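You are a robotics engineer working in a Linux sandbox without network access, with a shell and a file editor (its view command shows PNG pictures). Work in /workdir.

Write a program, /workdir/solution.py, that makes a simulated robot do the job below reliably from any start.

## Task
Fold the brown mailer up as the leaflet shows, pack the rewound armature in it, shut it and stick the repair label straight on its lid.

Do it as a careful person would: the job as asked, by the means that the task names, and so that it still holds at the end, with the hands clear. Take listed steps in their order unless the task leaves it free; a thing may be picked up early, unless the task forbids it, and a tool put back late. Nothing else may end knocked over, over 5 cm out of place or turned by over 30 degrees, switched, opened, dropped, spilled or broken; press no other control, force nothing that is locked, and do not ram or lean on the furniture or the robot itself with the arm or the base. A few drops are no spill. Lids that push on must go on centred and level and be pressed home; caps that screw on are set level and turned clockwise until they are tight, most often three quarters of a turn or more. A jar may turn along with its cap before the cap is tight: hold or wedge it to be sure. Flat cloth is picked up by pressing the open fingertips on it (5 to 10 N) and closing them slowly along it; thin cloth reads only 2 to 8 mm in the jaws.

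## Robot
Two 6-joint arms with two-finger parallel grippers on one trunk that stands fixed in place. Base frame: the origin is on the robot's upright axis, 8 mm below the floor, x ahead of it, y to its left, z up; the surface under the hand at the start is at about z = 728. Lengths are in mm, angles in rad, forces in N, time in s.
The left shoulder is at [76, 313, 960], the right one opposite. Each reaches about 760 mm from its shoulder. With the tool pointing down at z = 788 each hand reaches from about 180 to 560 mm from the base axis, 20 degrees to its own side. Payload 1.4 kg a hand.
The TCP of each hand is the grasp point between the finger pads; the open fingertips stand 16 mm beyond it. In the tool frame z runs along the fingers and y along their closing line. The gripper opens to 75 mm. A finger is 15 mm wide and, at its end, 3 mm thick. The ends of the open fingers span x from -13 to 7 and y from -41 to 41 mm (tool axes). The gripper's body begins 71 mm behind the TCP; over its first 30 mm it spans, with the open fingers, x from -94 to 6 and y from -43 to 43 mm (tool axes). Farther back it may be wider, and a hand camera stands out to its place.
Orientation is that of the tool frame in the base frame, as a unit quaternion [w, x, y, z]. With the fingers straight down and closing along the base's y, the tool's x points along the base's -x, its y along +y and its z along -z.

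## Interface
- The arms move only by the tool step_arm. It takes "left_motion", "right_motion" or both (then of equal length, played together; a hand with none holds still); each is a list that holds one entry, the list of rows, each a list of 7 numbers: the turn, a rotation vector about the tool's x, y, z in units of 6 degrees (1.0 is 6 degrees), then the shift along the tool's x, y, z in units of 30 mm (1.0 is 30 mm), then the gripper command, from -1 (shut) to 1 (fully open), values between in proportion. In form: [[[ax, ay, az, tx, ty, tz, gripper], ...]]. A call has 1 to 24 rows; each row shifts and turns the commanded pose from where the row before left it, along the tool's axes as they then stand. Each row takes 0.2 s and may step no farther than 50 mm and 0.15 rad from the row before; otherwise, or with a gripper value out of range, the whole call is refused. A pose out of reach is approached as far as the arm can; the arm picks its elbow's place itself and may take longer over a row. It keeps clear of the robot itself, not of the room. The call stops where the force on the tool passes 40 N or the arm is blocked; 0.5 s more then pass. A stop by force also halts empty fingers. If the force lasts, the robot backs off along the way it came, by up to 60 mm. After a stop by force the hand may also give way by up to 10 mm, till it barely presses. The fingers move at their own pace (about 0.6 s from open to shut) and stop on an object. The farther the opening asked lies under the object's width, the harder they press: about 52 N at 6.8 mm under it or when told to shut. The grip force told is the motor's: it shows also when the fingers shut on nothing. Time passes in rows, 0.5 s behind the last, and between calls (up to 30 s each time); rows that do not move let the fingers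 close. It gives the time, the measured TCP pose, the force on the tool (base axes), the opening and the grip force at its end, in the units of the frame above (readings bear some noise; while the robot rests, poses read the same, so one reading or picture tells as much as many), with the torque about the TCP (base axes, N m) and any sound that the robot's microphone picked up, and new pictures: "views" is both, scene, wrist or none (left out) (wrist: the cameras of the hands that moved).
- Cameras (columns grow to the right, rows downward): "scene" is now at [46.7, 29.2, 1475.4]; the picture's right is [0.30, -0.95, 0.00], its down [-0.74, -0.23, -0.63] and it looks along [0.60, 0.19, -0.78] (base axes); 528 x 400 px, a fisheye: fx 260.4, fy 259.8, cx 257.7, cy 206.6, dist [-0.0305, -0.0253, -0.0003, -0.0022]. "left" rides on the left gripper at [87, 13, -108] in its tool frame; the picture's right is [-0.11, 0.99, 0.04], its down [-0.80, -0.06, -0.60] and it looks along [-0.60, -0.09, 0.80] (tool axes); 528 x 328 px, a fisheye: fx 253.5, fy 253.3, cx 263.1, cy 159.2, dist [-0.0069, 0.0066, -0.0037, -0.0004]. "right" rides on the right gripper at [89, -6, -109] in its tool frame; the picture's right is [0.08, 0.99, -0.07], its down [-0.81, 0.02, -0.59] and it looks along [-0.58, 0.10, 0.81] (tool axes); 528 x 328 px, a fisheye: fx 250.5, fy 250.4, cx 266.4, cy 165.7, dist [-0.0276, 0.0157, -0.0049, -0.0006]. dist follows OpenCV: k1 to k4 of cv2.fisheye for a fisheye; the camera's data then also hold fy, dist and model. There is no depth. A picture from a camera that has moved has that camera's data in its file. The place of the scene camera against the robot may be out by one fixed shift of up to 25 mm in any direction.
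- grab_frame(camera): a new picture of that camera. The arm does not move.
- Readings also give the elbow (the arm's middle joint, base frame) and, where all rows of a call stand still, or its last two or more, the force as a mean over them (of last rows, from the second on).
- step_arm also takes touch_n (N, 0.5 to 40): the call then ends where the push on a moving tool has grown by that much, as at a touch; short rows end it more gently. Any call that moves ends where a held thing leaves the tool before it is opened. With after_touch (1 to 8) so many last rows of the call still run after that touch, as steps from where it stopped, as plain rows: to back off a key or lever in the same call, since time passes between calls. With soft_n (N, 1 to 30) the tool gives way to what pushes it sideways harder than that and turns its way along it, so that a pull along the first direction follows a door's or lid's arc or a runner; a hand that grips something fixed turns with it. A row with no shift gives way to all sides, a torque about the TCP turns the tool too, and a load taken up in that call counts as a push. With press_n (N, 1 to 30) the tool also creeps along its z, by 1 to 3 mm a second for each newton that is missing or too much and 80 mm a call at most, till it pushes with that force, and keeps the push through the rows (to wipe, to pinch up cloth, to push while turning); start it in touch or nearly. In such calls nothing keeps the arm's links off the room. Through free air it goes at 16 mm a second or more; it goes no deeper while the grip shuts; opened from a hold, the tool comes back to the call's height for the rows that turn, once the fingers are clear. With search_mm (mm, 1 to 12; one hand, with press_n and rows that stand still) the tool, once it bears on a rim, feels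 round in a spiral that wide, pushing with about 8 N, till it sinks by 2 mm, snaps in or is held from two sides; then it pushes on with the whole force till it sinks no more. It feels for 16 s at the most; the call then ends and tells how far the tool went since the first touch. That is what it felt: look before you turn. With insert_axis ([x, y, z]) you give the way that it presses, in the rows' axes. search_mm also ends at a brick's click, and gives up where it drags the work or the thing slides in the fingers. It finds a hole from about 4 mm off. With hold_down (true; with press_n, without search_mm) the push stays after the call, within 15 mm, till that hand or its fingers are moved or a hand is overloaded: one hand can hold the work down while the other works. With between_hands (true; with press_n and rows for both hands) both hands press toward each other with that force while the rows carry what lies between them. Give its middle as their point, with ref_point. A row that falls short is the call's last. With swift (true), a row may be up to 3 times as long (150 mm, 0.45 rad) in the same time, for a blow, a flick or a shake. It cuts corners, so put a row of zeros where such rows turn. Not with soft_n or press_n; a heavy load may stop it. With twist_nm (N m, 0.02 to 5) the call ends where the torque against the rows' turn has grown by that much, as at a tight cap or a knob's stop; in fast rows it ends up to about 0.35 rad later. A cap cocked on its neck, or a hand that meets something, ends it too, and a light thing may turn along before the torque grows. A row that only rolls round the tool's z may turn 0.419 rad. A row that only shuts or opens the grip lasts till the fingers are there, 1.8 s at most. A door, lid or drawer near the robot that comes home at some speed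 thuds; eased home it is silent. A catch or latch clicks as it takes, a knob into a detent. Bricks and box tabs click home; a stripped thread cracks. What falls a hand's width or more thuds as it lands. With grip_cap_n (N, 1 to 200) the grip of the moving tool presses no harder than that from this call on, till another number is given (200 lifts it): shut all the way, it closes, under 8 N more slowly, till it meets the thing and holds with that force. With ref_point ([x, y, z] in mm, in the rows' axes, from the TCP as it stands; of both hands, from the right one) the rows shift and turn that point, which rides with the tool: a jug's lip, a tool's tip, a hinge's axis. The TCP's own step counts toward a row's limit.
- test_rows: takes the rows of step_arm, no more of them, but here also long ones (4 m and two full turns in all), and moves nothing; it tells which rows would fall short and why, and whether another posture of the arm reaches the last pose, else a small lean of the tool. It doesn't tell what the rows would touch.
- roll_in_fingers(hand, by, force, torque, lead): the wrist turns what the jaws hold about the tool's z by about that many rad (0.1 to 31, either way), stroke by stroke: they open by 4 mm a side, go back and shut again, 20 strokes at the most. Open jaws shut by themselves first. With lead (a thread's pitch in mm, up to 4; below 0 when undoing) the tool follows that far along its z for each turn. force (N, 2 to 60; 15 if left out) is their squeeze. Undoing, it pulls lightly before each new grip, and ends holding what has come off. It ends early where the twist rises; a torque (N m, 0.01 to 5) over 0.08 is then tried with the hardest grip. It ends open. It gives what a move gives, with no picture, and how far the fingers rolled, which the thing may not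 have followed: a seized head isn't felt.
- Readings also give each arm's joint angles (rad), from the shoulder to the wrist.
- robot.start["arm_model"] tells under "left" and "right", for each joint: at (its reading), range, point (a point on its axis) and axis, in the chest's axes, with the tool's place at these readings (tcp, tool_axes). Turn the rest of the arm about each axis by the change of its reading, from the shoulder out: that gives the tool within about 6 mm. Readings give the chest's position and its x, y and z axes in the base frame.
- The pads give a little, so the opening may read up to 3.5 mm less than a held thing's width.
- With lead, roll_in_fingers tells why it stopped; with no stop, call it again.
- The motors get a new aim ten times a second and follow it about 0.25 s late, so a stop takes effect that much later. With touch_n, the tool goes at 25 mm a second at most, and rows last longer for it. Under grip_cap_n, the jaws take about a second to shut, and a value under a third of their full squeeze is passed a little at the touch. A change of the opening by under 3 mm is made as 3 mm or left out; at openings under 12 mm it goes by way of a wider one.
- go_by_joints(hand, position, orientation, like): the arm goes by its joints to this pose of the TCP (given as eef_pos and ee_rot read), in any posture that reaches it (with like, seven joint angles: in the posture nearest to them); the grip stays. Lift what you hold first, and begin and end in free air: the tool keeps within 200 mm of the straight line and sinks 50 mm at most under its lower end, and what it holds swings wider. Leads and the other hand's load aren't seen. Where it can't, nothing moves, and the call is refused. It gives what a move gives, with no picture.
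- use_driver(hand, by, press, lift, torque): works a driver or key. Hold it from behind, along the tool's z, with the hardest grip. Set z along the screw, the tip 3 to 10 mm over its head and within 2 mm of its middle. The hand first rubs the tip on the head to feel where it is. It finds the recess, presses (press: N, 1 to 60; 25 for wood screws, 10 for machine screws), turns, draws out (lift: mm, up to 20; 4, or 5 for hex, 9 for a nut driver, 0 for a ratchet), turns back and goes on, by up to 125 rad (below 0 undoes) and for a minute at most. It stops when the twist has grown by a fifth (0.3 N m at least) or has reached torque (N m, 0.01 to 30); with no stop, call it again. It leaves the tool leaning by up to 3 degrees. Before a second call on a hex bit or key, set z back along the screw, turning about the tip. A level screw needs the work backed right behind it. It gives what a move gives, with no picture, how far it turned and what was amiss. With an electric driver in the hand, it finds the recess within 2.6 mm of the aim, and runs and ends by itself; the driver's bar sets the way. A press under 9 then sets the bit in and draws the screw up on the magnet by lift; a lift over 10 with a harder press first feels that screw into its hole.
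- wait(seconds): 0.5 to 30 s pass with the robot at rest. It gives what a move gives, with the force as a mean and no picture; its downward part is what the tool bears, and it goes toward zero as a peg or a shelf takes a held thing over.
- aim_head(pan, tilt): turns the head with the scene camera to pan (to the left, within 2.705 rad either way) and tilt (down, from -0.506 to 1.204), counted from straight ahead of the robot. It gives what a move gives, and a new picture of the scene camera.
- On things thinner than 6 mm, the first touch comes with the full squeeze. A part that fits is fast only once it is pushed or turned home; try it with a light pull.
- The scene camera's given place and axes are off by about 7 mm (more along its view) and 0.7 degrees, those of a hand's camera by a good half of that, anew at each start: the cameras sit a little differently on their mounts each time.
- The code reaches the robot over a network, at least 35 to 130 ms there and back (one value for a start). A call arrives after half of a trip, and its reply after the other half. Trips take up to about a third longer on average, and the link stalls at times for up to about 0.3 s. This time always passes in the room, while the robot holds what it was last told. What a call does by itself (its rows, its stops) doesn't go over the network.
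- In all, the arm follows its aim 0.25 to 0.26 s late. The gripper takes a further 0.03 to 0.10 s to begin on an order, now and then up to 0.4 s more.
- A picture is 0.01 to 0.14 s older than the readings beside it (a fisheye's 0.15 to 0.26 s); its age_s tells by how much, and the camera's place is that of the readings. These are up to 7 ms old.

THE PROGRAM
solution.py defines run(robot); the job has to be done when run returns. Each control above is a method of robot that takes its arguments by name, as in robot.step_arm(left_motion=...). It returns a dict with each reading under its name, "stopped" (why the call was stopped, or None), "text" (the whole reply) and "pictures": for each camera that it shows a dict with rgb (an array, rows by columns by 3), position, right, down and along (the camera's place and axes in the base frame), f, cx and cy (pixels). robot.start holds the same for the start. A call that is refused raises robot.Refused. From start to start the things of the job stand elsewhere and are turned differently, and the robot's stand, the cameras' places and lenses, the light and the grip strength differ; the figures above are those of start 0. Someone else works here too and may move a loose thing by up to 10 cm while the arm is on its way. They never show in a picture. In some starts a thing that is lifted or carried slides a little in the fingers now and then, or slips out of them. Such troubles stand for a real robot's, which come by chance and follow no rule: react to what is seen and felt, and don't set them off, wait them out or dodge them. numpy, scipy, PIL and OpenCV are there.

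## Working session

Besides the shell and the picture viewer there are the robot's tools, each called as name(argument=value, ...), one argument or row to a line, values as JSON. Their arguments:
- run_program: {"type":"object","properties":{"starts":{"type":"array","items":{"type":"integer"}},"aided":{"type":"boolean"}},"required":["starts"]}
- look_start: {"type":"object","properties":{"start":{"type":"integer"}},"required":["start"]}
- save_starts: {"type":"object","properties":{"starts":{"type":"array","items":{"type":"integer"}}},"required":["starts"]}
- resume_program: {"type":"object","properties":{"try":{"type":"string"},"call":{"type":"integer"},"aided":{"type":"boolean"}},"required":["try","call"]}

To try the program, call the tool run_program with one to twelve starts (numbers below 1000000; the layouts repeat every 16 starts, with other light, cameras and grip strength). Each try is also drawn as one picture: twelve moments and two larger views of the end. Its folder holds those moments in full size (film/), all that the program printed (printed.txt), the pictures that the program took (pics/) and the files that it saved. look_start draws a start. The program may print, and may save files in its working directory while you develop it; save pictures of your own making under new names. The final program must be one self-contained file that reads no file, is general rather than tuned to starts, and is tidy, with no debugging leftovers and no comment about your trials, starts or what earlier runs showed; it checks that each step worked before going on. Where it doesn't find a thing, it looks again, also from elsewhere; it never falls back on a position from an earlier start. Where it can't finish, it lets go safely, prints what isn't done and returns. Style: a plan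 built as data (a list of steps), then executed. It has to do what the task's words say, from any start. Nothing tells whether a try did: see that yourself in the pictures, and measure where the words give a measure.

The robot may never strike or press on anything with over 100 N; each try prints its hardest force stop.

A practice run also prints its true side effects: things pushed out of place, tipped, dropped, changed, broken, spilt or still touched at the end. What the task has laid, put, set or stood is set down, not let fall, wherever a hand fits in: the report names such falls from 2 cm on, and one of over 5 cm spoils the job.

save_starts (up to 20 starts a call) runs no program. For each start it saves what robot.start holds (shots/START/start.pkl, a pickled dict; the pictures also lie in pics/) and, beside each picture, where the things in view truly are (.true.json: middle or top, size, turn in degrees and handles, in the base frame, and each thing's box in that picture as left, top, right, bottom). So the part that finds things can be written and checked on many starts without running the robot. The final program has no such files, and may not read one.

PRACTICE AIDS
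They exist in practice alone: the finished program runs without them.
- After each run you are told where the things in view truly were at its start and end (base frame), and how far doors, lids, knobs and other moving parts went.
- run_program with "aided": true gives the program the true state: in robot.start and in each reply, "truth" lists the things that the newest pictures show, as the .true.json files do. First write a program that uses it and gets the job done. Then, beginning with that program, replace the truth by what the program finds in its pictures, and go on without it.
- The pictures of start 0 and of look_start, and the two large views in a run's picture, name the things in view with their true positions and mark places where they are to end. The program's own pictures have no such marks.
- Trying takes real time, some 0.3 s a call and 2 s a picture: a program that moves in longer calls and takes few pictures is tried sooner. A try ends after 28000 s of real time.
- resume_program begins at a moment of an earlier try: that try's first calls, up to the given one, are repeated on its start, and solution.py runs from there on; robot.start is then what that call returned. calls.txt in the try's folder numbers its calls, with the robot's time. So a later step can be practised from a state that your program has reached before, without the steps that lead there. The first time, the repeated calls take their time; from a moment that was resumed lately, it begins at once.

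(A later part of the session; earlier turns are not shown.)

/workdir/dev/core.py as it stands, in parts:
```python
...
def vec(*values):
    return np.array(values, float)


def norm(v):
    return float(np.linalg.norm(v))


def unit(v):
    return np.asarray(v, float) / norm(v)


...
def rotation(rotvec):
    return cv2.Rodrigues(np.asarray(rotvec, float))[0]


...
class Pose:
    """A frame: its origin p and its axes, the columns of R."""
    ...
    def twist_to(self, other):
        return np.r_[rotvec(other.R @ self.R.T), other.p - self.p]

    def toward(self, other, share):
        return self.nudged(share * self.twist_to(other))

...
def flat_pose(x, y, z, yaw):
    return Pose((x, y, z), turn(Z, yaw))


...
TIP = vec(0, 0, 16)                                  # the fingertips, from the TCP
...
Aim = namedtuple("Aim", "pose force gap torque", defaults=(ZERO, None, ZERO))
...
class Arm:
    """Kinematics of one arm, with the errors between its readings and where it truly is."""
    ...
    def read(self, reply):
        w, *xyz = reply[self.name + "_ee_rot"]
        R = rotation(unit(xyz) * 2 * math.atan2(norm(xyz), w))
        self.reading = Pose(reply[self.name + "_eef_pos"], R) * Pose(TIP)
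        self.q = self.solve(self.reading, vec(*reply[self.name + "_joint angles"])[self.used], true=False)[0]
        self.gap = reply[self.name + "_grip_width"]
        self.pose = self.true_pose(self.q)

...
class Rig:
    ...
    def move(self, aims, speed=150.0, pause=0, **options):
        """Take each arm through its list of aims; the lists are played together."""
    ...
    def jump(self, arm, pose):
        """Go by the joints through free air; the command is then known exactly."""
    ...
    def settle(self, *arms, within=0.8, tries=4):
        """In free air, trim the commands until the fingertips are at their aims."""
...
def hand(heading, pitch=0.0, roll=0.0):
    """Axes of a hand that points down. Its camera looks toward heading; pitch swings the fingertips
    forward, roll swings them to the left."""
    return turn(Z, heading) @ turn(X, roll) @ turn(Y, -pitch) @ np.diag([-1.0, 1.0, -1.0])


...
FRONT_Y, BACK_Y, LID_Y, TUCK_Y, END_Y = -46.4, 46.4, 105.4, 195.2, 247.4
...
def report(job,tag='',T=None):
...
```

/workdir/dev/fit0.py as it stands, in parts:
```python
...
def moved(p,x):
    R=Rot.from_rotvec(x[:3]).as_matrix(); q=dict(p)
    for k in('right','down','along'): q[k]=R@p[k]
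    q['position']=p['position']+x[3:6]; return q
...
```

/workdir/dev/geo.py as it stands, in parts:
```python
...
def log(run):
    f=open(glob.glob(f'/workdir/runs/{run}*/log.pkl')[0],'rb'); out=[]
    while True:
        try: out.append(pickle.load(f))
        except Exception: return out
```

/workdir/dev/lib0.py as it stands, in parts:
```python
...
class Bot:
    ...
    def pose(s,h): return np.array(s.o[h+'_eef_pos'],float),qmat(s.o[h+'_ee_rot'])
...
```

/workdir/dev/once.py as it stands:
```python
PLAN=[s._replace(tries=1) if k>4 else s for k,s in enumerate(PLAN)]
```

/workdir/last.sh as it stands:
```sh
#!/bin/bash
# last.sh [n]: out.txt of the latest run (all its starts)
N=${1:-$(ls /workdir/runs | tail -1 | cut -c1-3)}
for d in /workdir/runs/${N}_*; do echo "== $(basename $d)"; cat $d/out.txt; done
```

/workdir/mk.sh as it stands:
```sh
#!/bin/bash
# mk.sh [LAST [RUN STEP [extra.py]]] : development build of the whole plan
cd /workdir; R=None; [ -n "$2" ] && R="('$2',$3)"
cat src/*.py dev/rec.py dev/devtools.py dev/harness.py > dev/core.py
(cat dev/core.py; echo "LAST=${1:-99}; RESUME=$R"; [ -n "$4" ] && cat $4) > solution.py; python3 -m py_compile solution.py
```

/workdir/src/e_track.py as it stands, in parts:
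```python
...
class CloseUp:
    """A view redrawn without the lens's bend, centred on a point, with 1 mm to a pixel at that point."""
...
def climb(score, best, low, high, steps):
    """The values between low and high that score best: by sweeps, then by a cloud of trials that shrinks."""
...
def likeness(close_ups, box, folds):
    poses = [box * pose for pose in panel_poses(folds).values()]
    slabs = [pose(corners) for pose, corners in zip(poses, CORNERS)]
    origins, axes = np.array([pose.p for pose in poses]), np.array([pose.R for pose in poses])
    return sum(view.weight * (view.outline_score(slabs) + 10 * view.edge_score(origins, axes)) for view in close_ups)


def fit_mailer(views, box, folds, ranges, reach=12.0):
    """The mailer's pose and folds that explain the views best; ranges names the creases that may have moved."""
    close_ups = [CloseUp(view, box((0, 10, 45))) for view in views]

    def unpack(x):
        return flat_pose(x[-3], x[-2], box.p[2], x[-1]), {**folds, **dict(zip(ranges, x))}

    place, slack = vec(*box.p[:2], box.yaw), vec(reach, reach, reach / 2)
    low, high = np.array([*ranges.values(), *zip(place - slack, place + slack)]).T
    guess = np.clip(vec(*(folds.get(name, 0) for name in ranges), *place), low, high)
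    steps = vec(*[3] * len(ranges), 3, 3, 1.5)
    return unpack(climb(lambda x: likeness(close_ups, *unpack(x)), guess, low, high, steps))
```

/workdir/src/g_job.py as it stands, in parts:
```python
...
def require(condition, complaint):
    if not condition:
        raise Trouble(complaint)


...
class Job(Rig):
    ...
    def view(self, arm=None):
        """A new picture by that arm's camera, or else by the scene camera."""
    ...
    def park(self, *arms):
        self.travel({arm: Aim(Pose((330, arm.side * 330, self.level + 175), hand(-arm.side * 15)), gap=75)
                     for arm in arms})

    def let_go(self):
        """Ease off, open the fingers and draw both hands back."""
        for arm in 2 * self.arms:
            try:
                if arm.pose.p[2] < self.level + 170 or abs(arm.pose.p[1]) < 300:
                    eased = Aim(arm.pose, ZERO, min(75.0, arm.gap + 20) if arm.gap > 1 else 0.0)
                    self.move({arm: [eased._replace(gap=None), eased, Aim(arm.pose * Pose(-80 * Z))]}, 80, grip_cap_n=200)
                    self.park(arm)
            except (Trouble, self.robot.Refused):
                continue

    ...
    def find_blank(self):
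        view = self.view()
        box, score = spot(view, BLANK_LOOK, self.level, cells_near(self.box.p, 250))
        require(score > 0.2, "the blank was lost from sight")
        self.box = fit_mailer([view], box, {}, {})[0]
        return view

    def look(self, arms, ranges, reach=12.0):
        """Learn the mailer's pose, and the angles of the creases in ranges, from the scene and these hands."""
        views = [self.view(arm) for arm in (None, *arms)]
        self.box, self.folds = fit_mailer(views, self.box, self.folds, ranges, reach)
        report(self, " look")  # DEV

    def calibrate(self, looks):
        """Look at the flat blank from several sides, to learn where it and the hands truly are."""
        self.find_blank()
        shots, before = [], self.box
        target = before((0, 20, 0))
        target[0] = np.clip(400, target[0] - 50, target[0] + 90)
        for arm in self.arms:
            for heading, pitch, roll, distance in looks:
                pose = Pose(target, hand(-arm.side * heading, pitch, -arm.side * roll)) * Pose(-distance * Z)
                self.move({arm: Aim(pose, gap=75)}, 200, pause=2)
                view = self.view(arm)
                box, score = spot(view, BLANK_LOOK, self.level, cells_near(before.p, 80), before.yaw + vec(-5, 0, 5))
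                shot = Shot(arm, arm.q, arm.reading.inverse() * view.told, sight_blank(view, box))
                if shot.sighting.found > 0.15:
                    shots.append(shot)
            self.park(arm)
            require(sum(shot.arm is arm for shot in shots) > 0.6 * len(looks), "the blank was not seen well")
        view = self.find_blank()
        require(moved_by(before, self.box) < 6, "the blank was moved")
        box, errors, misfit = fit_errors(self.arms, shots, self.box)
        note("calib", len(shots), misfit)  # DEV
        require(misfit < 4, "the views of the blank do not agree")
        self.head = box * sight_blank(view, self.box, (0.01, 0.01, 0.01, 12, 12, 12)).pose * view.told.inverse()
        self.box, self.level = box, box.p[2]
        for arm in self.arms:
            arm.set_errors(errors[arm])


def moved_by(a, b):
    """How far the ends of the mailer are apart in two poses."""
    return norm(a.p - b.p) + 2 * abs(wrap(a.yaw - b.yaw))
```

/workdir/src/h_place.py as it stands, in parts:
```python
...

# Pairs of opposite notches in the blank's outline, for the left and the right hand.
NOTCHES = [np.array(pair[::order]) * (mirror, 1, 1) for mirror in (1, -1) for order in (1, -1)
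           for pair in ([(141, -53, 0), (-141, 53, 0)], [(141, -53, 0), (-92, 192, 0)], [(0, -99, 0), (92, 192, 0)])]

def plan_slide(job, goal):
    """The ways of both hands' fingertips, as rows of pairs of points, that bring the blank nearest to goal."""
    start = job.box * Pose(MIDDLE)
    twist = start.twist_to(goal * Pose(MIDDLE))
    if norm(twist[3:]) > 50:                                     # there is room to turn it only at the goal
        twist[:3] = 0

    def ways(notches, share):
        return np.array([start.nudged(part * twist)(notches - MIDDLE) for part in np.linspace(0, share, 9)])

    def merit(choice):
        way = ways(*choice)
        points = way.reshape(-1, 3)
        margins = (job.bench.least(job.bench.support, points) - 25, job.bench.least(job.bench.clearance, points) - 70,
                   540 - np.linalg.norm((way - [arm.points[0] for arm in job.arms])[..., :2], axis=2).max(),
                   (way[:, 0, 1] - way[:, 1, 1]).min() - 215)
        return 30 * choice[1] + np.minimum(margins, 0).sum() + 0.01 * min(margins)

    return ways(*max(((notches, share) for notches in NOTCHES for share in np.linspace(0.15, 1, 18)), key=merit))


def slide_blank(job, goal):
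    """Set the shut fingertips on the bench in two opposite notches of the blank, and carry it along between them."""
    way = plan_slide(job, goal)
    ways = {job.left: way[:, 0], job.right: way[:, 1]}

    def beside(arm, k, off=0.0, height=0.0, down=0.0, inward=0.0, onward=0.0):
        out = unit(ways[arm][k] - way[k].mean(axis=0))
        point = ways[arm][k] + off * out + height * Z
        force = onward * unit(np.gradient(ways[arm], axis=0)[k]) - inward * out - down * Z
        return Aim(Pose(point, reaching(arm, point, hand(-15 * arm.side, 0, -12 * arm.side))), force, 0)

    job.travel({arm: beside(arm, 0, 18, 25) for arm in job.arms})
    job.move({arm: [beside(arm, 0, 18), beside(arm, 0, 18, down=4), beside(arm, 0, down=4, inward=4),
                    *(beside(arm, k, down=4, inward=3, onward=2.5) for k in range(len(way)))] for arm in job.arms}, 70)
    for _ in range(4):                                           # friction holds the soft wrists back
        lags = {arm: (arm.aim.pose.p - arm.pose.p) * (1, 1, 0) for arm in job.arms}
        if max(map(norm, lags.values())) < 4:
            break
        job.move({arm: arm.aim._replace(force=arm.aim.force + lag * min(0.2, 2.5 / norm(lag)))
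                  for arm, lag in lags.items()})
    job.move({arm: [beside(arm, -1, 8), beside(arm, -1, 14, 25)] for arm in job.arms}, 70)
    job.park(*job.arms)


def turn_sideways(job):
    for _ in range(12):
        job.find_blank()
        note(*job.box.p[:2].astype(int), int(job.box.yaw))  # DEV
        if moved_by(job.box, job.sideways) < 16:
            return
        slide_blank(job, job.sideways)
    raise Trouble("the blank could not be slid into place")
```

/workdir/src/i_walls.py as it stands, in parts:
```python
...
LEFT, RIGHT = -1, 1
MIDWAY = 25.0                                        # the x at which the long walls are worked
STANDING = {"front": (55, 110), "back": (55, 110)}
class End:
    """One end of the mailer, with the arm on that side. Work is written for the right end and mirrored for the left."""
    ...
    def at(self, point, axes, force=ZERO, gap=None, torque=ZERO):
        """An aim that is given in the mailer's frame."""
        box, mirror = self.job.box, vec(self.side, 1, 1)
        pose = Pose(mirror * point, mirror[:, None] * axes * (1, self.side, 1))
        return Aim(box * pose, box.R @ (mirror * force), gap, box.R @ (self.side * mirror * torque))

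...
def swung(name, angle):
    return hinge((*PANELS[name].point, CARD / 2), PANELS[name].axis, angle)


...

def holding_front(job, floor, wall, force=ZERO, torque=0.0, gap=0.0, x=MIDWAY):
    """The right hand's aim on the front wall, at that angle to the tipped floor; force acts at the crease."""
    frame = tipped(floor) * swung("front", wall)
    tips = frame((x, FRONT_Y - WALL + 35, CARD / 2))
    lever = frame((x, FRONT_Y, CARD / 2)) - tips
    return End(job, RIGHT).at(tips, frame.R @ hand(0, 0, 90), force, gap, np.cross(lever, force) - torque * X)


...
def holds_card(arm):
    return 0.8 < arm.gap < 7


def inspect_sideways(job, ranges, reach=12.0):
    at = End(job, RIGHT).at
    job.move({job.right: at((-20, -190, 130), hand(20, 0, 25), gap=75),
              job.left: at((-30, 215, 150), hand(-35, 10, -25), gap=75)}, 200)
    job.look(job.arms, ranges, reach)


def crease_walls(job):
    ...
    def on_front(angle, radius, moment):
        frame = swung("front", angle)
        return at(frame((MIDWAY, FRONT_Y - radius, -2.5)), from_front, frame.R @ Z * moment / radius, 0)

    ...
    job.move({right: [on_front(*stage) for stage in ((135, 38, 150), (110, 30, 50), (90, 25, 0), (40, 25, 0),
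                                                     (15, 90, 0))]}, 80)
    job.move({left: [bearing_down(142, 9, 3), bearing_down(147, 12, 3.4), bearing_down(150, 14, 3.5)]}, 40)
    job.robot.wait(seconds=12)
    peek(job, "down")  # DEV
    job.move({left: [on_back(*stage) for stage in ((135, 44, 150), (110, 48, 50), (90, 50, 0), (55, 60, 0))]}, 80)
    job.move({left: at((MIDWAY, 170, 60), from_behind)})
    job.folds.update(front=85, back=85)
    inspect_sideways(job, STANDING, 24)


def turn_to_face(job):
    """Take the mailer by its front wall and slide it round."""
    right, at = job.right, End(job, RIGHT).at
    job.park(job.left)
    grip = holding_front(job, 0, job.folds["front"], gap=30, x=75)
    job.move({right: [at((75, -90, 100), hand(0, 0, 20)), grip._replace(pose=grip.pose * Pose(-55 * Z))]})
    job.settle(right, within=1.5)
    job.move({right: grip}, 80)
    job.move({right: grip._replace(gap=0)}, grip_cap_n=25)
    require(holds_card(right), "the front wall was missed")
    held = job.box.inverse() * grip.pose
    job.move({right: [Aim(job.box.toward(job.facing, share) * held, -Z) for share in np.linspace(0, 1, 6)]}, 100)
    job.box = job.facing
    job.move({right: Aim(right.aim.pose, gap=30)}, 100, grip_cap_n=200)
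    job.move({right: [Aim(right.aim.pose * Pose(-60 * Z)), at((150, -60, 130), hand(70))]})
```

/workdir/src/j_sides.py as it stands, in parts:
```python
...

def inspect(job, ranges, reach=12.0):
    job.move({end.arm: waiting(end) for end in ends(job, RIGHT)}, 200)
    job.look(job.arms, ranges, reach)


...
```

run_program(
  starts=[16,21],
  aided=true,
)

```text
start 16: the program ran to its end; ended at 288 s after 195 calls; force stops 0; side effects: none; picture: runs/083_start16/film.png
truly, at the start (base frame, mm): brown mailer middle [391.0, 82.0, 729.0], turned 83.0 degrees; rewound armature middle [510.0, 301.0, 746.0], turned -170.0 degrees; brown mailer inside top [387.0, 83.0, 731.0], turned 83.0 degrees; repair label middle [393.0, -305.0, 803.0], turned -73.0 degrees; brown mailer left back ear middle [302.0, -22.0, 729.0], turned to 0.0 degrees (shut 90.0, open 0.0); brown mailer left lid wing middle [228.0, -6.0, 729.0], turned to 0.0 degrees (shut 90.0, open 0.0); brown mailer left wall top middle [370.0, -77.0, 729.0], turned to -0.0 degrees (shut 90.0, open 0.0); brown mailer left inner wall middle [366.0, -109.0, 729.0], turned to -0.0 degrees (shut 90.0, open 0.0); brown mailer left outer wall middle [374.0, -44.0, 729.0], turned to -0.0 degrees (shut 90.0, open 0.0); brown mailer back wall middle [315.0, 92.0, 729.0], turned to -0.0 degrees (shut 90.0, open 0.0); brown mailer lid middle [241.0, 102.0, 729.0], turned to -0.0 degrees (shut 90.0, open 0.0); brown mailer left front ear middle [450.0, -41.0, 729.0], turned to -0.0 degrees (shut 90.0, open 0.0); brown mailer tuck flap middle [171.0, 111.0, 729.0], turned to -0.0 degrees (shut 90.0, open 0.0); label feeder middle [441.0, -290.0, 765.0], turned -73.0 degrees; brown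 mailer front wall middle [466.0, 73.0, 729.0], turned to -0.0 degrees (shut 90.0, open 0.0); brown mailer right lid wing middle [256.0, 209.0, 729.0], turned to 0.0 degrees (shut 90.0, open 0.0)
truly, at the end (base frame, mm): brown mailer middle [365.0, 81.0, 729.0], turned -69.0 degrees; rewound armature middle [376.0, 520.0, 746.0], turned -135.0 degrees; brown mailer inside top [369.0, 82.0, 731.0], turned -69.0 degrees; repair label middle [393.0, -305.0, 803.0], turned -73.0 degrees; brown mailer left lid wing middle [392.0, 207.0, 830.0], turned to 0.0 degrees (shut 90.0, open 0.0); brown mailer left inner wall middle [295.0, 261.0, 729.0], turned to -0.2 degrees (shut 90.0, open 0.0); brown mailer left back ear middle [376.0, 208.0, 756.0], turned to -10.6 degrees (shut 90.0, open 0.0); brown mailer left wall top middle [307.0, 231.0, 729.0], turned to -0.1 degrees (shut 90.0, open 0.0); label feeder middle [441.0, -290.0, 765.0], turned -73.0 degrees; brown mailer left outer wall middle [319.0, 200.0, 729.0], turned to 0.1 degrees (shut 90.0, open 0.0); brown mailer left front ear middle [276.0, 170.0, 757.0], turned to -5.2 degrees (shut 90.0, open 0.0); brown mailer tuck flap middle [446.0, 112.0, 899.0], turned to 0.9 degrees (shut 90.0, open 0.0); brown mailer lid middle [431.0, 107.0, 830.0], turned to -0.1 degrees (shut 90.0, open 0.0); brown mailer back wall middle [415.0, 100.0, 758.0], turned to 76.7 degrees (shut 90.0, open 0.0); brown mailer front wall middle [319.0, 63.0, 758.0], turned to 83.4 degrees (shut 90.0, open 0.0); brown mailer right inner wall middle [435.0, -99.0, 729.0], turned to -0.0 degrees (shut 90.0, open 0.0)
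truly, parts that move: brown mailer left back ear turns from 90 (shut) to 0 (open) degrees: 0 at the start, -24.2 to 0 on the way, -10.6 at the end; brown mailer left lid wing turns from 90 (shut) to 0 (open) degrees: 0 at the start, 0 to 0 on the way, 0 at the end; brown mailer left wall top turns from 90 (shut) to 0 (open) degrees: -0 at the start, -1.4 to -0 on the way, -0.1 at the end; brown mailer left inner wall turns from 90 (shut) to 0 (open) degrees: -0 at the start, -1.4 to -0 on the way, -0.2 at the end; brown mailer left outer wall turns from 90 (shut) to 0 (open) degrees: -0 at the start, -0.1 to 2.6 on the way, 0.1 at the end; brown mailer back wall turns from 90 (shut) to 0 (open) degrees: -0 at the start, -0 to 146.5 on the way, 76.7 at the end; brown mailer lid turns from 90 (shut) to 0 (open) degrees: -0 at the start, -0.1 to 2.2 on the way, -0.1 at the end; brown mailer left front ear turns from 90 (shut) to 0 (open) degrees: -0 at the start, -17.7 to -0 on the way, -5.2 at the end

start 21: the program ran to its end; ended at 276 s after 167 calls; force stops 1, the hardest at 40 N; side effects: none; picture: runs/083_start21/film.png
truly, at the start (base frame, mm): brown mailer middle [292.0, -140.0, 723.0], turned 114.0 degrees; rewound armature middle [335.0, 195.0, 740.0], turned 60.0 degrees; brown mailer inside top [289.0, -142.0, 725.0], turned 114.0 degrees; repair label middle [468.0, -492.0, 797.0], turned -56.0 degrees; brown mailer right outer wall middle [241.0, -23.0, 723.0], turned to -0.0 degrees (shut 90.0, open 0.0); brown mailer right wall top middle [228.0, 7.0, 723.0], turned to -0.0 degrees (shut 90.0, open 0.0); brown mailer right front ear middle [314.0, -5.0, 723.0], turned to -0.0 degrees (shut 90.0, open 0.0); brown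 mailer right inner wall middle [215.0, 36.0, 723.0], turned to 0.0 degrees (shut 90.0, open 0.0); brown mailer right back ear middle [178.0, -65.0, 723.0], turned to 0.0 degrees (shut 90.0, open 0.0); brown mailer front wall middle [362.0, -110.0, 723.0], turned to -0.0 degrees (shut 90.0, open 0.0); brown mailer back wall middle [223.0, -171.0, 723.0], turned to -0.0 degrees (shut 90.0, open 0.0); brown mailer lid middle [154.0, -201.0, 723.0], turned to -0.0 degrees (shut 90.0, open 0.0); brown mailer left front ear middle [407.0, -216.0, 723.0], turned to -0.0 degrees (shut 90.0, open 0.0); brown mailer left lid wing middle [198.0, -300.0, 723.0], turned to 0.0 degrees (shut 90.0, open 0.0); brown mailer left outer wall middle [344.0, -258.0, 723.0], turned to -0.0 degrees (shut 90.0, open 0.0); brown mailer left back ear middle [270.0, -276.0, 723.0], turned to 0.0 degrees (shut 90.0, open 0.0)
truly, at the end (base frame, mm): brown mailer middle [337.0, -10.0, 723.0], turned -5.0 degrees; rewound armature middle [363.0, 352.0, 740.0], turned 0.0 degrees; brown mailer inside top [337.0, -6.0, 725.0], turned -5.0 degrees; repair label middle [468.0, -492.0, 797.0], turned -56.0 degrees; brown mailer tuck flap middle [355.0, 211.0, 723.0], turned to 0.1 degrees (shut 90.0, open 0.0); brown mailer lid middle [349.0, 140.0, 723.0], turned to 0.0 degrees (shut 90.0, open 0.0); brown mailer left lid wing middle [242.0, 149.0, 724.0], turned to 0.6 degrees (shut 90.0, open 0.0); label feeder middle [510.0, -464.0, 759.0], turned -56.0 degrees; brown mailer right lid wing middle [457.0, 131.0, 723.0], turned to 0.1 degrees (shut 90.0, open 0.0); brown mailer front wall middle [331.0, -85.0, 723.0], turned to -0.1 degrees (shut 90.0, open 0.0); brown mailer back wall middle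 [343.0, 66.0, 723.0], turned to 0.0 degrees (shut 90.0, open 0.0); brown mailer right front ear middle [445.0, -93.0, 724.0], turned to 0.7 degrees (shut 90.0, open 0.0); brown mailer left back ear middle [228.0, 74.0, 724.0], turned to 0.7 degrees (shut 90.0, open 0.0); brown mailer left front ear middle [216.0, -74.0, 724.0], turned to 0.7 degrees (shut 90.0, open 0.0); brown mailer right back ear middle [458.0, 55.0, 724.0], turned to 1.1 degrees (shut 90.0, open 0.0); brown mailer right outer wall middle [464.0, -20.0, 723.0], turned to 0.0 degrees (shut 90.0, open 0.0)
truly, parts that move: brown mailer right outer wall turns from 90 (shut) to 0 (open) degrees: -0 at the start, -0.1 to 0.2 on the way, 0 at the end; brown mailer right wall top turns from 90 (shut) to 0 (open) degrees: -0 at the start, -0 to 0.2 on the way, 0 at the end; brown mailer right front ear turns from 90 (shut) to 0 (open) degrees: -0 at the start, -0 to 0.8 on the way, 0.7 at the end; brown mailer right inner wall turns from 90 (shut) to 0 (open) degrees: 0 at the start, 0 to 0 on the way, -0 at the end; brown mailer right back ear turns from 90 (shut) to 0 (open) degrees: 0 at the start, 0 to 2.2 on the way, 1.1 at the end; brown mailer front wall turns from 90 (shut) to 0 (open) degrees: -0 at the start, -0.2 to 1.2 on the way, -0.1 at the end; brown mailer back wall turns from 90 (shut) to 0 (open) degrees: -0 at the start, -0 to -0 on the way, 0 at the end; brown mailer lid turns from 90 (shut) to 0 (open) degrees: -0 at the start, -0 to 0.1 on the way, 0 at the end
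```

```bash
cd /workdir && ./last.sh
```

```text
== 083_start16
survey [0.83, 0.77, 0.96] | 
#5 0:wake (391, 82, 83) err 20,5,-0 
  | calib 8 0.6 | 
#25 1:learn_roughly frame [2.7 1. 6.9] (391, 82, 83) 
  | survey [0.79, 0.76, 0.96] | places [342. 95. 720.6] [395. 130. 720.6] | aside [370. 520. 720.6] 45.0 48.2 | armature [512. 304. 720.6] -175.0 0.7 | 
#41 2:clear_way (391, 82, 83) 
  | 389 81 82 | 370 83 21 | 337 101 -10 | 
#60 3:turn_sideways (339, 102, -11) 
  | UNREACHED calibrate 869 l [5 2 144 9 57 -115] 6.2 0.5 | UNREACHED park 818 l [5 0 142 15 57 -115] 6.2 0.5 | UNREACHED calibrate 869 r [46 61 34 74 92 47] 8.0 0.9 | calib 23 1.2 | 
#112 4:learn_exactly frame [3.5 -2.5 2.8] (339, 102, -11) 
  |  look | edge [25.3 -101.2 0.4] l [23.3 70.7 0.6] F[0.3 -5. -15.1] |  .lifted err 0,7,0 tilt 28 B=28 F=9 Lo=3 Ro=3 |  .free tilt 5 B=5 F=0 |  .gripped 2.3 err 0,8,0 tilt 31 B=30 F=5 | UNREACHED raise_front 1127 l [-23 47 67 85 53 -36] 7.5 0.7 |  .bent err -2,2,1 B=20 F=99 | 
#148 5:raise_front (337, 103, -11) err -2,2,0 F=46 
  |  look | UNREACHED crease_walls 1172 l [-24 49 68 85 50 -38] 9.0 0.8 |  .under err 2,-0,0 F=143 Lfe=-14 Lo=0 Rfe=-14 Ro=0 |  .both err 2,-0,0 B=136 Lfe=-18 Rfe=-18 |  .down err 2,-0,0 B=146 F=86 Lbe=-24 Lfe=-5 Rbe=-24 Rfe=-5 |  look err 3,2,0 B=87 Lbe=-11(0) Rbe=-11(0) | 
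#176 6:crease_walls (335, 97, -12) err 3,2,0 
  | UNREACHED turn_to_face 1206 r [45 43 96 32 92 115] 8.1 0.5 | UNREACHED turn_to_face 1208 r [45 44 94 33 90 115] 16.0 0.9 | UNREACHED turn_to_face 1209 r [45 40 94 38 90 115] 16.2 1.0 | 
#183 7:turn_to_face (388, 134, -70) err -8,-10,15 
  |  look err -5,-2,-0 F=84(74) Lbe=-11(3) Rbe=-11(0) | STOPPED None ["left hand out of reach, approached as far as the arm can: row 11 (row 11: the arm would meet the robot's body; short by 6.0 mm and 0.087 rad)"] | fold the left ears in: an arm was stopped on its way

#195 8:fold_ears (365, 81, -69) err 37,-42,1 B=77 
  | cpu 22.9 | == 083_start21
survey [0.53, 0.93, 0.91] | 
#5 0:wake (292, -140, 114) err 12,5,1 
  | UNREACHED calibrate 869 l [47 59 34 72 83 49] 6.1 0.7 | calib 8 1.0 | 
#25 1:learn_roughly frame [-9.2 0.9 -6.7] (292, -140, 114) 
  | survey [0.55, 0.92, 0.9] | places [352. -45. 728.2] [395. 10. 728.2] | aside [370. 360. 728.2] 0.0 56.4 | armature [344. 204. 728.2] 60.0 0.8 | 
#41 2:clear_way (292, -140, 114) err 1,-2,-0 
  | 300 -143 113 | 381 -23 113 | STOPPED None ["right hand out of reach, approached as far as the arm can: row 1 (row 1: the arm would meet the robot's body; short by 23.0 mm and 0.087 rad)"] | lay the blank sideways: an arm was stopped on its way
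STOPPED None ["right hand out of reach, approached as far as the arm can: row 1 (row 1: the arm would meet the robot's body; short by 7.0 mm and 0.017 rad)"] | STOPPED None ["right hand out of reach, approached as far as the arm can: row 1 (row 1: the arm would meet the robot's body; short by 3.0 mm and 0.0 rad)"] | 349 -52 95 | STOPPED None ["right hand out of reach, approached as far as the arm can: row 22 (row 22: the arm would meet the robot's body; short by 10.0 mm and 0.017 rad)"] | lay the blank sideways: an arm was stopped on its way
STOPPED None ["right hand out of reach, approached as far as the arm can: row 1 (row 1: the arm would meet the robot's body; short by 10.0 mm and 0.035 rad)"] | 372 -67 45 | 357 -69 -1 | 352 -37 -3 | 352 -38 -4 | 351 -37 -4 | 353 -38 -4 | 348 -36 -4 | 349 -38 -4 | 351 -43 -5 | 351 -14 -5 | 350 -10 -5 | STOPPED stopped in row 3 (right hand): the force on the tool passed its limit at 40 N (the readings are from after the stop); the commanded pose is now the measured one [] | lay the blank sideways: an arm was stopped on its way

#167 3:turn_sideways (337, -10, -5) 
  | cpu 19.8 | 
```

```bash
cd /workdir && cat > tmp/sh.py <<'E'
import sys; sys.path.insert(0,'dev')
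from core import *
from geo import log
np.set_printoptions(precision=1,suppress=True,linewidth=200)
L=log(sys.argv[1]); name=sys.argv[2]
a=Arm(name,L[0][2]); cmd=a.reading*Pose(-TIP); show=0
for i,(n,kw,o,tag) in enumerate(L):
    if n=='go_by_joints' and kw['hand']==name:
        w,*xyz=kw['orientation']; cmd=Pose(kw['position'],rotation(unit(xyz)*2*math.atan2(norm(xyz),w)))
    if n=='step_arm' and name+'_motion' in kw:
        tr=[]
        for r in kw[name+'_motion'][0]:
            cmd=cmd*Pose(vec(*r[3:6])*30,rotation(vec(*r[:3])*math.radians(6))); tr.append(cmd(TIP))
        a.read(o)
        sb=[l for l in o['text'].split('\n') if 'short by' in l]
        if sb: show=4
        if show:
            show-=1; t=(a.reading*Pose(-TIP)).twist_to(cmd); print(i,len(tr),cmd(TIP),'cmd-read',t[3:],np.degrees(t[:3]),[s[50:] for s in sb], 'minx',min(p[0] for p in tr).round())
E
python3 tmp/sh.py 083_start21 right; python3 tmp/sh.py 083_start16 left
```

```text
54 1 [ 227.8 -165.9  719.1] cmd-read [-49. -20.  -6.] [-4.4  9.9  0.3] ["arm can: row 1 (row 1: the arm would meet the robot's body; short by 23.0 mm and 0.087 rad)"] minx 228.0
57 7 [ 242.3 -181.6  798.9] cmd-read [-30.8 -34.6  74.3] [-4.1  9.6  0.4] ["arm can: row 1 (row 1: the arm would meet the robot's body; short by 7.0 mm and 0.017 rad)"] minx 220.0
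60 8 [ 258.9 -196.7  878.6] cmd-read [-12.9 -49.2 154. ] [-3.8  9.2  0.4] ["arm can: row 1 (row 1: the arm would meet the robot's body; short by 3.0 mm and 0.0 rad)"] minx 239.0
62 12 [ 401.4 -249.8  876.6] cmd-read [ 10.6 -43.5 147.8] [-2.6  4.8  0.3] [] minx 268.0
63 23 [ 245.  -201.9  877.2] cmd-read [-32.1 -23.6 153.4] [-0.8  9.6  0.3] ["arm can: row 22 (row 22: the arm would meet the robot's body; short by 10.0 mm and 0.017 rad)"] minx 245.0
66 8 [ 258.2 -216.6  956.6] cmd-read [-13.9 -41.2 233. ] [-0.5  9.3  0.4] ["arm can: row 1 (row 1: the arm would meet the robot's body; short by 10.0 mm and 0.035 rad)"] minx 235.0
69 7 [ 276.1 -234.4 1035.5] cmd-read [ 18.1 -40.1 243.3] [-0.2  4.2  0.4] [] minx 258.0
70 6 [ 334.5 -373.6 1120.1] cmd-read [ 24.5 -41.1 240.1] [-1.2  4.8  0.6] [] minx 282.0
72 10 [ 426.7 -186.9  948.5] cmd-read [  9.3 -41.2 224.6] [-0.6  4.7  0.3] [] minx 334.0
191 17 [280.9 226.4 735.5] cmd-read [ -8.5 -51.3 -78.3] [-5.6  5.1  8.9] ["rm can: row 11 (row 11: the arm would meet the robot's body; short by 6.0 mm and 0.087 rad)"] minx 267.0
192 8 [241.  274.9 789.7] cmd-read [-10.1 -49.6 -77.8] [-5.1  5.   8.8] [] minx 241.0
193 8 [324.9 291.6 816.3] cmd-read [ -7.7 -34.9 -87.7] [-5.1  5.6  8.6] [] minx 241.0
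```

```bash
cd /workdir && cat > dev/ed.py <<'E'
def sub(f,old,new,n=1):
    p='/workdir/'+(f if '/' in f else 'src/'+f); s=open(p).read()
    assert s.count(old)>=1 and (n==0 or s.count(old)==n),(f,s.count(old),old[:60])
    open(p,'w').write(s.replace(old,new))
def span(f,a,b,new):
    """replace from the start of a up to (not including) b; b=None: to the end"""
    p='/workdir/'+(f if '/' in f else 'src/'+f); s=open(p).read()
    assert s.count(a)==1,(f,s.count(a),a[:60]); i=s.index(a); j=len(s) if b is None else s.index(b,i+1)
    open(p,'w').write(s[:i]+new+s[j:])
E
cat > tmp/e.py <<'E'
import sys; sys.path.insert(0,'dev')
from ed import *
span('h_place.py','# Pairs of opposite notches','def plan_slide','''def notch_pairs(sense):
    """Opposite notches of the blank's outline, for the left and the right hand, by which it turns in that sense."""
    pairs = [[(141, -53, 0), (-141, 53, 0)], [(0, -99, 0), (92, 192, 0)],
             [(141, -53, 0), (-92, 192, 0)], [(-141, -53, 0), (92, 192, 0)]]
    return [np.array(pair[::order]) * (sense, 1, 1) for pair in pairs for order in (1, -1)]


''')
sub('h_place.py','''    if norm(twist[3:]) > 50:  ''','''    pairs = notch_pairs(math.copysign(1, twist[2]))
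    if norm(twist[3:]) > 50:  ''')
sub('h_place.py','''        twist[:3] = 0
''','''        twist[:3], pairs = 0, notch_pairs(1) + notch_pairs(-1)
''')
sub('h_place.py','''(way[:, 0, 1] - way[:, 1, 1]).min() - 215)''','''(way[:, 0, 1] - way[:, 1, 1]).min() - 215, points[:, 0].min() - 235)''')
sub('h_place.py','in NOTCHES','in pairs')
span('h_place.py','    for _ in range(4):  ','    job.move({arm: [beside(arm, -1, 8)','''    line = unit(way[-1, 0] - way[-1, 1])
    for _ in range(3):                                           # friction holds the soft wrists back
        lags = np.array([(arm.aim.pose.p - arm.pose.p) * (1, 1, 0) for arm in job.arms])
        lags -= np.outer((lags - lags.mean(axis=0)) @ line, line)
        if max(map(norm, lags)) < 4:
            break
        job.move({arm: arm.aim._replace(force=arm.aim.force + lag / max(5, norm(lag) / 2.5))
                  for arm, lag in zip(job.arms, lags)})
''')
sub('h_place.py','''    for _ in range(12):
        job.find_blank()''','''    for tolerance in range(10, 32, 2):
        job.find_blank()''')
sub('h_place.py','job.sideways) < 16','job.sideways) < tolerance')

span('e_track.py','def fit_mailer',None,'''def fit_mailer(views, box, folds, ranges, reach=12.0):
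    """The mailer's pose and folds that explain the views best; ranges names the creases that may have moved."""
    close_ups = [CloseUp(view, box((0, 10, 45))) for view in views]

    def unpack(x):
        return flat_pose(x[-3], x[-2], box.p[2], x[-1]), {**folds, **dict(zip(ranges, x))}

    place, slack = vec(*box.p[:2], box.yaw), vec(reach, reach, 3 + reach / 4)
    low, high = np.array([*ranges.values(), *zip(place - slack, place + slack)]).T
    guess = np.clip(vec(*(folds.get(name, 0) for name in ranges), *place), low, high)
    steps = vec(*[3] * len(ranges), *np.maximum(slack / 12, (3, 3, 1.5)))
    return unpack(climb(lambda x: likeness(close_ups, *unpack(x)), guess, low, high, steps))


''')
span('g_job.py','    def look(self','    def calibrate','''    def look(self, arms, ranges):
        """Learn the mailer's pose, and the angles of the creases in ranges, from the scene and these hands."""
        views = [self.view(arm) for arm in (None, *arms)]
        roughly = fit_mailer(views, self.box, self.folds, {}, reach=120)[0]
        start = roughly if moved_by(roughly, self.box) > 14 else self.box
        self.box, self.folds = fit_mailer(views, start, self.folds, ranges)
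        report(self, " look")  # DEV

''')
sub('g_job.py','''                    self.park(arm)
            except''','''                    self.park(arm)
                self.jump(arm, arm.aim.pose)
            except''')
sub('i_walls.py','def inspect_sideways(job, ranges, reach=12.0)','def inspect_sideways(job, ranges)')
sub('i_walls.py','job.look(job.arms, ranges, reach)','job.look(job.arms, ranges)')
sub('i_walls.py','inspect_sideways(job, STANDING, 24)','inspect_sideways(job, STANDING)')
sub('j_sides.py','def inspect(job, ranges, reach=12.0)','def inspect(job, ranges)')
sub('j_sides.py','job.look(job.arms, ranges, reach)','job.look(job.arms, ranges)')
sub('i_walls.py',', gap=0.0, x=MIDWAY):',', gap=0.0):')
sub('i_walls.py','frame((x, FRONT_Y','frame((MIDWAY, FRONT_Y',2)
span('i_walls.py','def turn_to_face',None,'''def slide_mailer(job, goal):
    """Take the mailer by its standing front wall and slide it to goal."""
    left = job.left
    held = swung("front", job.folds["front"] - 90) * Pose((-30, FRONT_Y, 40), hand(0, 15))
    job.park(job.right)
    job.move({left: [Aim(job.box * Pose((-40, -15, 170), hand(0, 15))), Aim(job.box * held * Pose(-40 * Z), gap=36)]})
    job.settle(left, within=1.5)
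    job.move({left: Aim(job.box * held)}, 80)
    job.move({left: Aim(job.box * held, gap=0)}, grip_cap_n=25)
    require(holds_card(left), "the front wall was missed")
    job.move({left: [Aim(job.box.toward(goal, share) * held, -Z) for share in np.linspace(0, 1, 6)]}, 100)
    job.box = goal
    job.move({left: Aim(goal * held, gap=30)}, 100, grip_cap_n=200)
    job.move({left: Aim(goal * held * Pose(-80 * Z))})


def turn_to_face(job):
    job.move({job.left: [End(job, RIGHT).at((-30, y, 235), hand(0, 15, roll)) for y, roll in ((180, -20), (0, -10))]})
    slide_mailer(job, job.facing)


''')
E
python3 tmp/e.py && ./mk.sh 99 "" "" dev/once.py && python3 - <<'E'
import sys; sys.path.insert(0,'/workdir/dev')
from geo import log
L=log('083_start21'); print(L[57][2]['text'][:700])
E
```

```text
time_s: 94.3
left_eef_pos: [326.8, 322.8, 898.4]
left_ee_rot: [0.024, 0.142, 0.99, 0.008]
left_force: [1.3, 0.3, 0.4]
left_ft_torque: [-0.03, -0.05, 0.02]
left_grip_width: 75.1
left_grasp_force: 0.0
left_joint angles: [-0.03, 0.147, 0.0, 1.991, 0.955, 1.578, -0.316]
left_elbow: [118.2, 301.8, 1220.8]
right_eef_pos: [275.6, -149.9, 740.2]
right_ee_rot: [0.024, -0.173, 0.977, 0.124]
right_force: [1.5, 0.2, 3.8]
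right_ft_torque: [0.0, -0.14, -0.01]
right_grip_width: 0.0
right_grasp_force: 45.6
right_joint angles: [0.449, 0.485, 0.0, 2.344, 0.194, 1.346, 0.11]
right_elbow: [188.9, -238.1, 1192.9]
right hand out of reach, approached as far as the arm can: row 1 (row 1: the arm would meet the robo
```

run_program(
  starts=[16,21],
  aided=true,
)

```text
start 16: the program ran to its end; ended at 124 s after 80 calls; force stops 0; side effects: none; picture: runs/084_start16/film.png
truly, at the start (base frame, mm): brown mailer middle [391.0, 82.0, 729.0], turned 83.0 degrees; rewound armature middle [510.0, 301.0, 746.0], turned -170.0 degrees; brown mailer inside top [387.0, 83.0, 731.0], turned 83.0 degrees; repair label middle [393.0, -305.0, 803.0], turned -73.0 degrees; brown mailer left back ear middle [302.0, -22.0, 729.0], turned to 0.0 degrees (shut 90.0, open 0.0); brown mailer left lid wing middle [228.0, -6.0, 729.0], turned to 0.0 degrees (shut 90.0, open 0.0); brown mailer left wall top middle [370.0, -77.0, 729.0], turned to -0.0 degrees (shut 90.0, open 0.0); brown mailer left inner wall middle [366.0, -109.0, 729.0], turned to -0.0 degrees (shut 90.0, open 0.0); brown mailer left outer wall middle [374.0, -44.0, 729.0], turned to -0.0 degrees (shut 90.0, open 0.0); brown mailer back wall middle [315.0, 92.0, 729.0], turned to -0.0 degrees (shut 90.0, open 0.0); brown mailer lid middle [241.0, 102.0, 729.0], turned to -0.0 degrees (shut 90.0, open 0.0); brown mailer left front ear middle [450.0, -41.0, 729.0], turned to -0.0 degrees (shut 90.0, open 0.0); brown mailer tuck flap middle [171.0, 111.0, 729.0], turned to -0.0 degrees (shut 90.0, open 0.0); label feeder middle [441.0, -290.0, 765.0], turned -73.0 degrees; brown mailer front wall middle [466.0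, 73.0, 729.0], turned to -0.0 degrees (shut 90.0, open 0.0); brown mailer right lid wing middle [256.0, 209.0, 729.0], turned to 0.0 degrees (shut 90.0, open 0.0)
truly, at the end (base frame, mm): brown mailer middle [371.0, 83.0, 729.0], turned 21.0 degrees; rewound armature middle [375.0, 519.0, 746.0], turned -135.0 degrees; brown mailer inside top [370.0, 87.0, 731.0], turned 21.0 degrees; repair label middle [393.0, -305.0, 803.0], turned -73.0 degrees; label feeder middle [441.0, -290.0, 765.0], turned -73.0 degrees; brown mailer tuck flap middle [293.0, 290.0, 729.0], turned to 0.0 degrees (shut 90.0, open 0.0); brown mailer lid middle [318.0, 224.0, 729.0], turned to 0.0 degrees (shut 90.0, open 0.0); brown mailer right lid wing middle [420.0, 262.0, 729.0], turned to 0.0 degrees (shut 90.0, open 0.0); brown mailer back wall middle [344.0, 155.0, 729.0], turned to -0.0 degrees (shut 90.0, open 0.0); brown mailer right back ear middle [453.0, 193.0, 729.0], turned to 0.1 degrees (shut 90.0, open 0.0); brown mailer left lid wing middle [217.0, 186.0, 729.0], turned to 0.0 degrees (shut 90.0, open 0.0); brown mailer left back ear middle [237.0, 112.0, 729.0], turned to 0.0 degrees (shut 90.0, open 0.0); brown mailer right outer wall middle [491.0, 128.0, 729.0], turned to -0.0 degrees (shut 90.0, open 0.0); brown mailer right wall top middle [522.0, 140.0, 729.0], turned to 0.2 degrees (shut 90.0, open 0.0); brown mailer right inner wall middle [552.0, 151.0, 729.0], turned to 0.0 degrees (shut 90.0, open 0.0); brown mailer left front ear middle [290.0, -27.0, 729.0], turned to -0.0 degrees (shut 90.0, open 0.0)
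truly, parts that move: brown mailer left back ear turns from 90 (shut) to 0 (open) degrees: 0 at the start, 0 to 0 on the way, 0 at the end; brown mailer left lid wing turns from 90 (shut) to 0 (open) degrees: 0 at the start, 0 to 0 on the way, 0 at the end; brown mailer left wall top turns from 90 (shut) to 0 (open) degrees: -0 at the start, -0 to 0.1 on the way, 0.1 at the end; brown mailer left inner wall turns from 90 (shut) to 0 (open) degrees: -0 at the start, -0 to -0 on the way, 0 at the end; brown mailer left outer wall turns from 90 (shut) to 0 (open) degrees: -0 at the start, -0 to 0.1 on the way, 0.1 at the end; brown mailer back wall turns from 90 (shut) to 0 (open) degrees: -0 at the start, -0 to -0 on the way, -0 at the end; brown mailer lid turns from 90 (shut) to 0 (open) degrees: -0 at the start, -0 to -0 on the way, 0 at the end; brown mailer left front ear turns from 90 (shut) to 0 (open) degrees: -0 at the start, -0.1 to -0 on the way, -0 at the end

start 21: the program ran to its end; ended at 324 s after 215 calls; force stops 0; side effects: none; picture: runs/084_start21/film.png
truly, at the start (base frame, mm): brown mailer middle [292.0, -140.0, 723.0], turned 114.0 degrees; rewound armature middle [335.0, 195.0, 740.0], turned 60.0 degrees; brown mailer inside top [289.0, -142.0, 725.0], turned 114.0 degrees; repair label middle [468.0, -492.0, 797.0], turned -56.0 degrees; brown mailer right outer wall middle [241.0, -23.0, 723.0], turned to -0.0 degrees (shut 90.0, open 0.0); brown mailer right wall top middle [228.0, 7.0, 723.0], turned to -0.0 degrees (shut 90.0, open 0.0); brown mailer right front ear middle [314.0, -5.0, 723.0], turned to -0.0 degrees (shut 90.0, open 0.0); brown mailer right inner wall middle [215.0, 36.0, 723.0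], turned to 0.0 degrees (shut 90.0, open 0.0); brown mailer right back ear middle [178.0, -65.0, 723.0], turned to 0.0 degrees (shut 90.0, open 0.0); brown mailer front wall middle [362.0, -110.0, 723.0], turned to -0.0 degrees (shut 90.0, open 0.0); brown mailer back wall middle [223.0, -171.0, 723.0], turned to -0.0 degrees (shut 90.0, open 0.0); brown mailer lid middle [154.0, -201.0, 723.0], turned to -0.0 degrees (shut 90.0, open 0.0); brown mailer left front ear middle [407.0, -216.0, 723.0], turned to -0.0 degrees (shut 90.0, open 0.0); brown mailer left lid wing middle [198.0, -300.0, 723.0], turned to 0.0 degrees (shut 90.0, open 0.0); brown mailer left outer wall middle [344.0, -258.0, 723.0], turned to -0.0 degrees (shut 90.0, open 0.0); brown mailer left back ear middle [270.0, -276.0, 723.0], turned to 0.0 degrees (shut 90.0, open 0.0)
truly, at the end (base frame, mm): brown mailer middle [353.0, -39.0, 723.0], turned -84.0 degrees; rewound armature middle [363.0, 353.0, 740.0], turned 0.0 degrees; brown mailer inside top [357.0, -38.0, 725.0], turned -84.0 degrees; repair label middle [468.0, -492.0, 797.0], turned -56.0 degrees; brown mailer left inner wall middle [334.0, 153.0, 723.0], turned to -0.1 degrees (shut 90.0, open 0.0); brown mailer left wall top middle [337.0, 121.0, 723.0], turned to 0.0 degrees (shut 90.0, open 0.0); brown mailer left front ear middle [288.0, 70.0, 750.0], turned to -11.9 degrees (shut 90.0, open 0.0); brown mailer left outer wall middle [341.0, 89.0, 723.0], turned to 0.1 degrees (shut 90.0, open 0.0); brown mailer left back ear middle [394.0, 81.0, 751.0], turned to -1.0 degrees (shut 90.0, open 0.0); brown mailer left lid wing middle [410.0, 76.0, 825.0], turned to 0.0 degrees (shut 90.0, open 0.0); brown mailer front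 wall middle [303.0, -44.0, 752.0], turned to 82.0 degrees (shut 90.0, open 0.0); brown mailer right inner wall middle [372.0, -231.0, 723.0], turned to -0.0 degrees (shut 90.0, open 0.0); brown mailer back wall middle [406.0, -34.0, 752.0], turned to 78.1 degrees (shut 90.0, open 0.0); brown mailer right wall top middle [369.0, -199.0, 723.0], turned to 0.0 degrees (shut 90.0, open 0.0); brown mailer right front ear middle [310.0, -158.0, 750.0], turned to -11.9 degrees (shut 90.0, open 0.0); brown mailer right lid wing middle [431.0, -140.0, 825.0], turned to 0.1 degrees (shut 90.0, open 0.0)
truly, parts that move: brown mailer right outer wall turns from 90 (shut) to 0 (open) degrees: -0 at the start, -0 to 2.9 on the way, 0 at the end; brown mailer right wall top turns from 90 (shut) to 0 (open) degrees: -0 at the start, -0 to 0.1 on the way, 0 at the end; brown mailer right front ear turns from 90 (shut) to 0 (open) degrees: -0 at the start, -27.3 to -0 on the way, -11.9 at the end; brown mailer right inner wall turns from 90 (shut) to 0 (open) degrees: 0 at the start, 0 to 0 on the way, -0 at the end; brown mailer right back ear turns from 90 (shut) to 0 (open) degrees: 0 at the start, -9 to 1.3 on the way, -1 at the end; brown mailer front wall turns from 90 (shut) to 0 (open) degrees: -0 at the start, -0 to 147.9 on the way, 82 at the end; brown mailer back wall turns from 90 (shut) to 0 (open) degrees: -0 at the start, -0 to 140.5 on the way, 78.1 at the end; brown mailer lid turns from 90 (shut) to 0 (open) degrees: -0 at the start, -0 to 1.7 on the way, 0.3 at the end
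```

```bash
cd /workdir && ./last.sh
```

```text
== 084_start16
survey [0.84, 0.74, 0.96] | 
#5 0:wake (391, 82, 83) err 20,5,-0 
  | calib 8 0.8 | 
#25 1:learn_roughly frame [2.3 0.3 7. ] (391, 82, 83) 
  | survey [0.79, 0.73, 0.96] | places [342. 95. 720.5] [395. 130. 720.5] | aside [370. 520. 720.5] 45.0 47.1 | armature [512. 304. 720.5] -175.0 0.7 | 
#39 2:clear_way (391, 82, 83) 
  | 389 82 82 | 368 83 21 | STOPPED None ["right hand out of reach, approached as far as the arm can: row 2 (row 2: the arm would meet the robot's body; short by 3.0 mm and 0.0 rad)"] | lay the blank sideways: an arm was stopped on its way
369 83 21 | STOPPED None ["right hand out of reach, approached as far as the arm can: row 2 (row 2: the arm would meet the robot's body; short by 3.0 mm and 0.0 rad)"] | lay the blank sideways: an arm was stopped on its way
368 82 21 | STOPPED None ["right hand out of reach, approached as far as the arm can: row 2 (row 2: the arm would meet the robot's body; short by 4.0 mm and 0.0 rad)"] | lay the blank sideways: an arm was stopped on its way

#80 3:turn_sideways (371, 83, 21) 
  | cpu 10.7 | == 084_start21
survey [0.53, 0.93, 0.91] | 
#5 0:wake (292, -140, 114) err 12,5,1 
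  | UNREACHED calibrate 872 l [47 59 34 72 83 49] 6.1 0.7 | calib 8 1.2 | 
#25 1:learn_roughly frame [-11.2 -0.7 -6.6] (292, -140, 114) 
  | survey [0.55, 0.92, 0.91] | places [352. -45. 728.1] [395. 10. 728.1] | aside [370. 360. 728.1] 0.0 56.4 | armature [344. 204. 728.1] 60.0 0.8 | 
#40 2:clear_way (292, -140, 114) err -1,-2,-0 
  | 302 -142 113 | 381 -22 113 | 373 -43 27 | STOPPED None ["right hand out of reach, approached as far as the arm can: row 9 (row 9: the arm would meet the robot's body; short by 3.0 mm and 0.0 rad)"] | lay the blank sideways: an arm was stopped on its way
385 -37 18 | 355 -49 -13 | 
#75 3:turn_sideways (340, -49, -13) err -3,-1,-0 
  | calib 24 1.3 | 
#127 4:learn_exactly frame [-10. -6.1 -4.5] (340, -49, -13) 
  |  look err -2,-0,0 | edge [25.3 -101.2 0.4] l [21.6 70.2 1.6] F[0.1 -5.8 -15.8] |  .lifted err -2,6,0 tilt 30 B=30 F=9 Ro=3 |  .free tilt 6 B=6 F=0 |  .gripped 2.3 err -2,6,0 tilt 31 B=31 F=5 |  .bent err -3,-1,0 B=22 F=99 | 
#163 5:raise_front (339, -49, -13) err -3,-1,0 F=48 
  |  look err -5,-7,-1 |  .under err -5,-7,-1 F=146 Lfe=-22 Rfe=-22 Ro=-0 |  .both err -5,-7,-1 B=130 Lfe=-27 Rfe=-27 |  .down err -4,-8,-1 B=140 F=88 Lbe=-9 Lfe=-12 Rbe=-9 Rfe=-12 |  look err 3,-0,-0 B=82 Lbe=-1 Lfe=-12(0) Rbe=-1 Rfe=-12(0) | 
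#191 6:crease_walls (332, -63, -14) err 3,-0,-0 
  | 
#201 7:turn_to_face (383, -1, -84) err 5,-2,-1 F=85 
  |  look err 2,2,-0 Rfe=-12(0) | STOPPED None ["left hand out of reach, approached as far as the arm can: row 13 (row 13: the arm would meet the robot's body; short by 14.0 mm and 0.0 rad)"] | fold the left ears in: an arm was stopped on its way
STOPPED None ["left hand out of reach, approached as far as the arm can: row 3 (row 3: the arm would meet the robot's body; short by 17.0 mm and 0.0 rad)"] | STOPPED None ["left hand out of reach, approached as far as the arm can: row 3 (row 3: the arm would meet the robot's body; short by 15.0 mm and 0.0 rad)"] | 
#215 8:fold_ears (353, -39, -84) err 36,-32,-0 B=78 F=82 
  | cpu 29.1 | 
```

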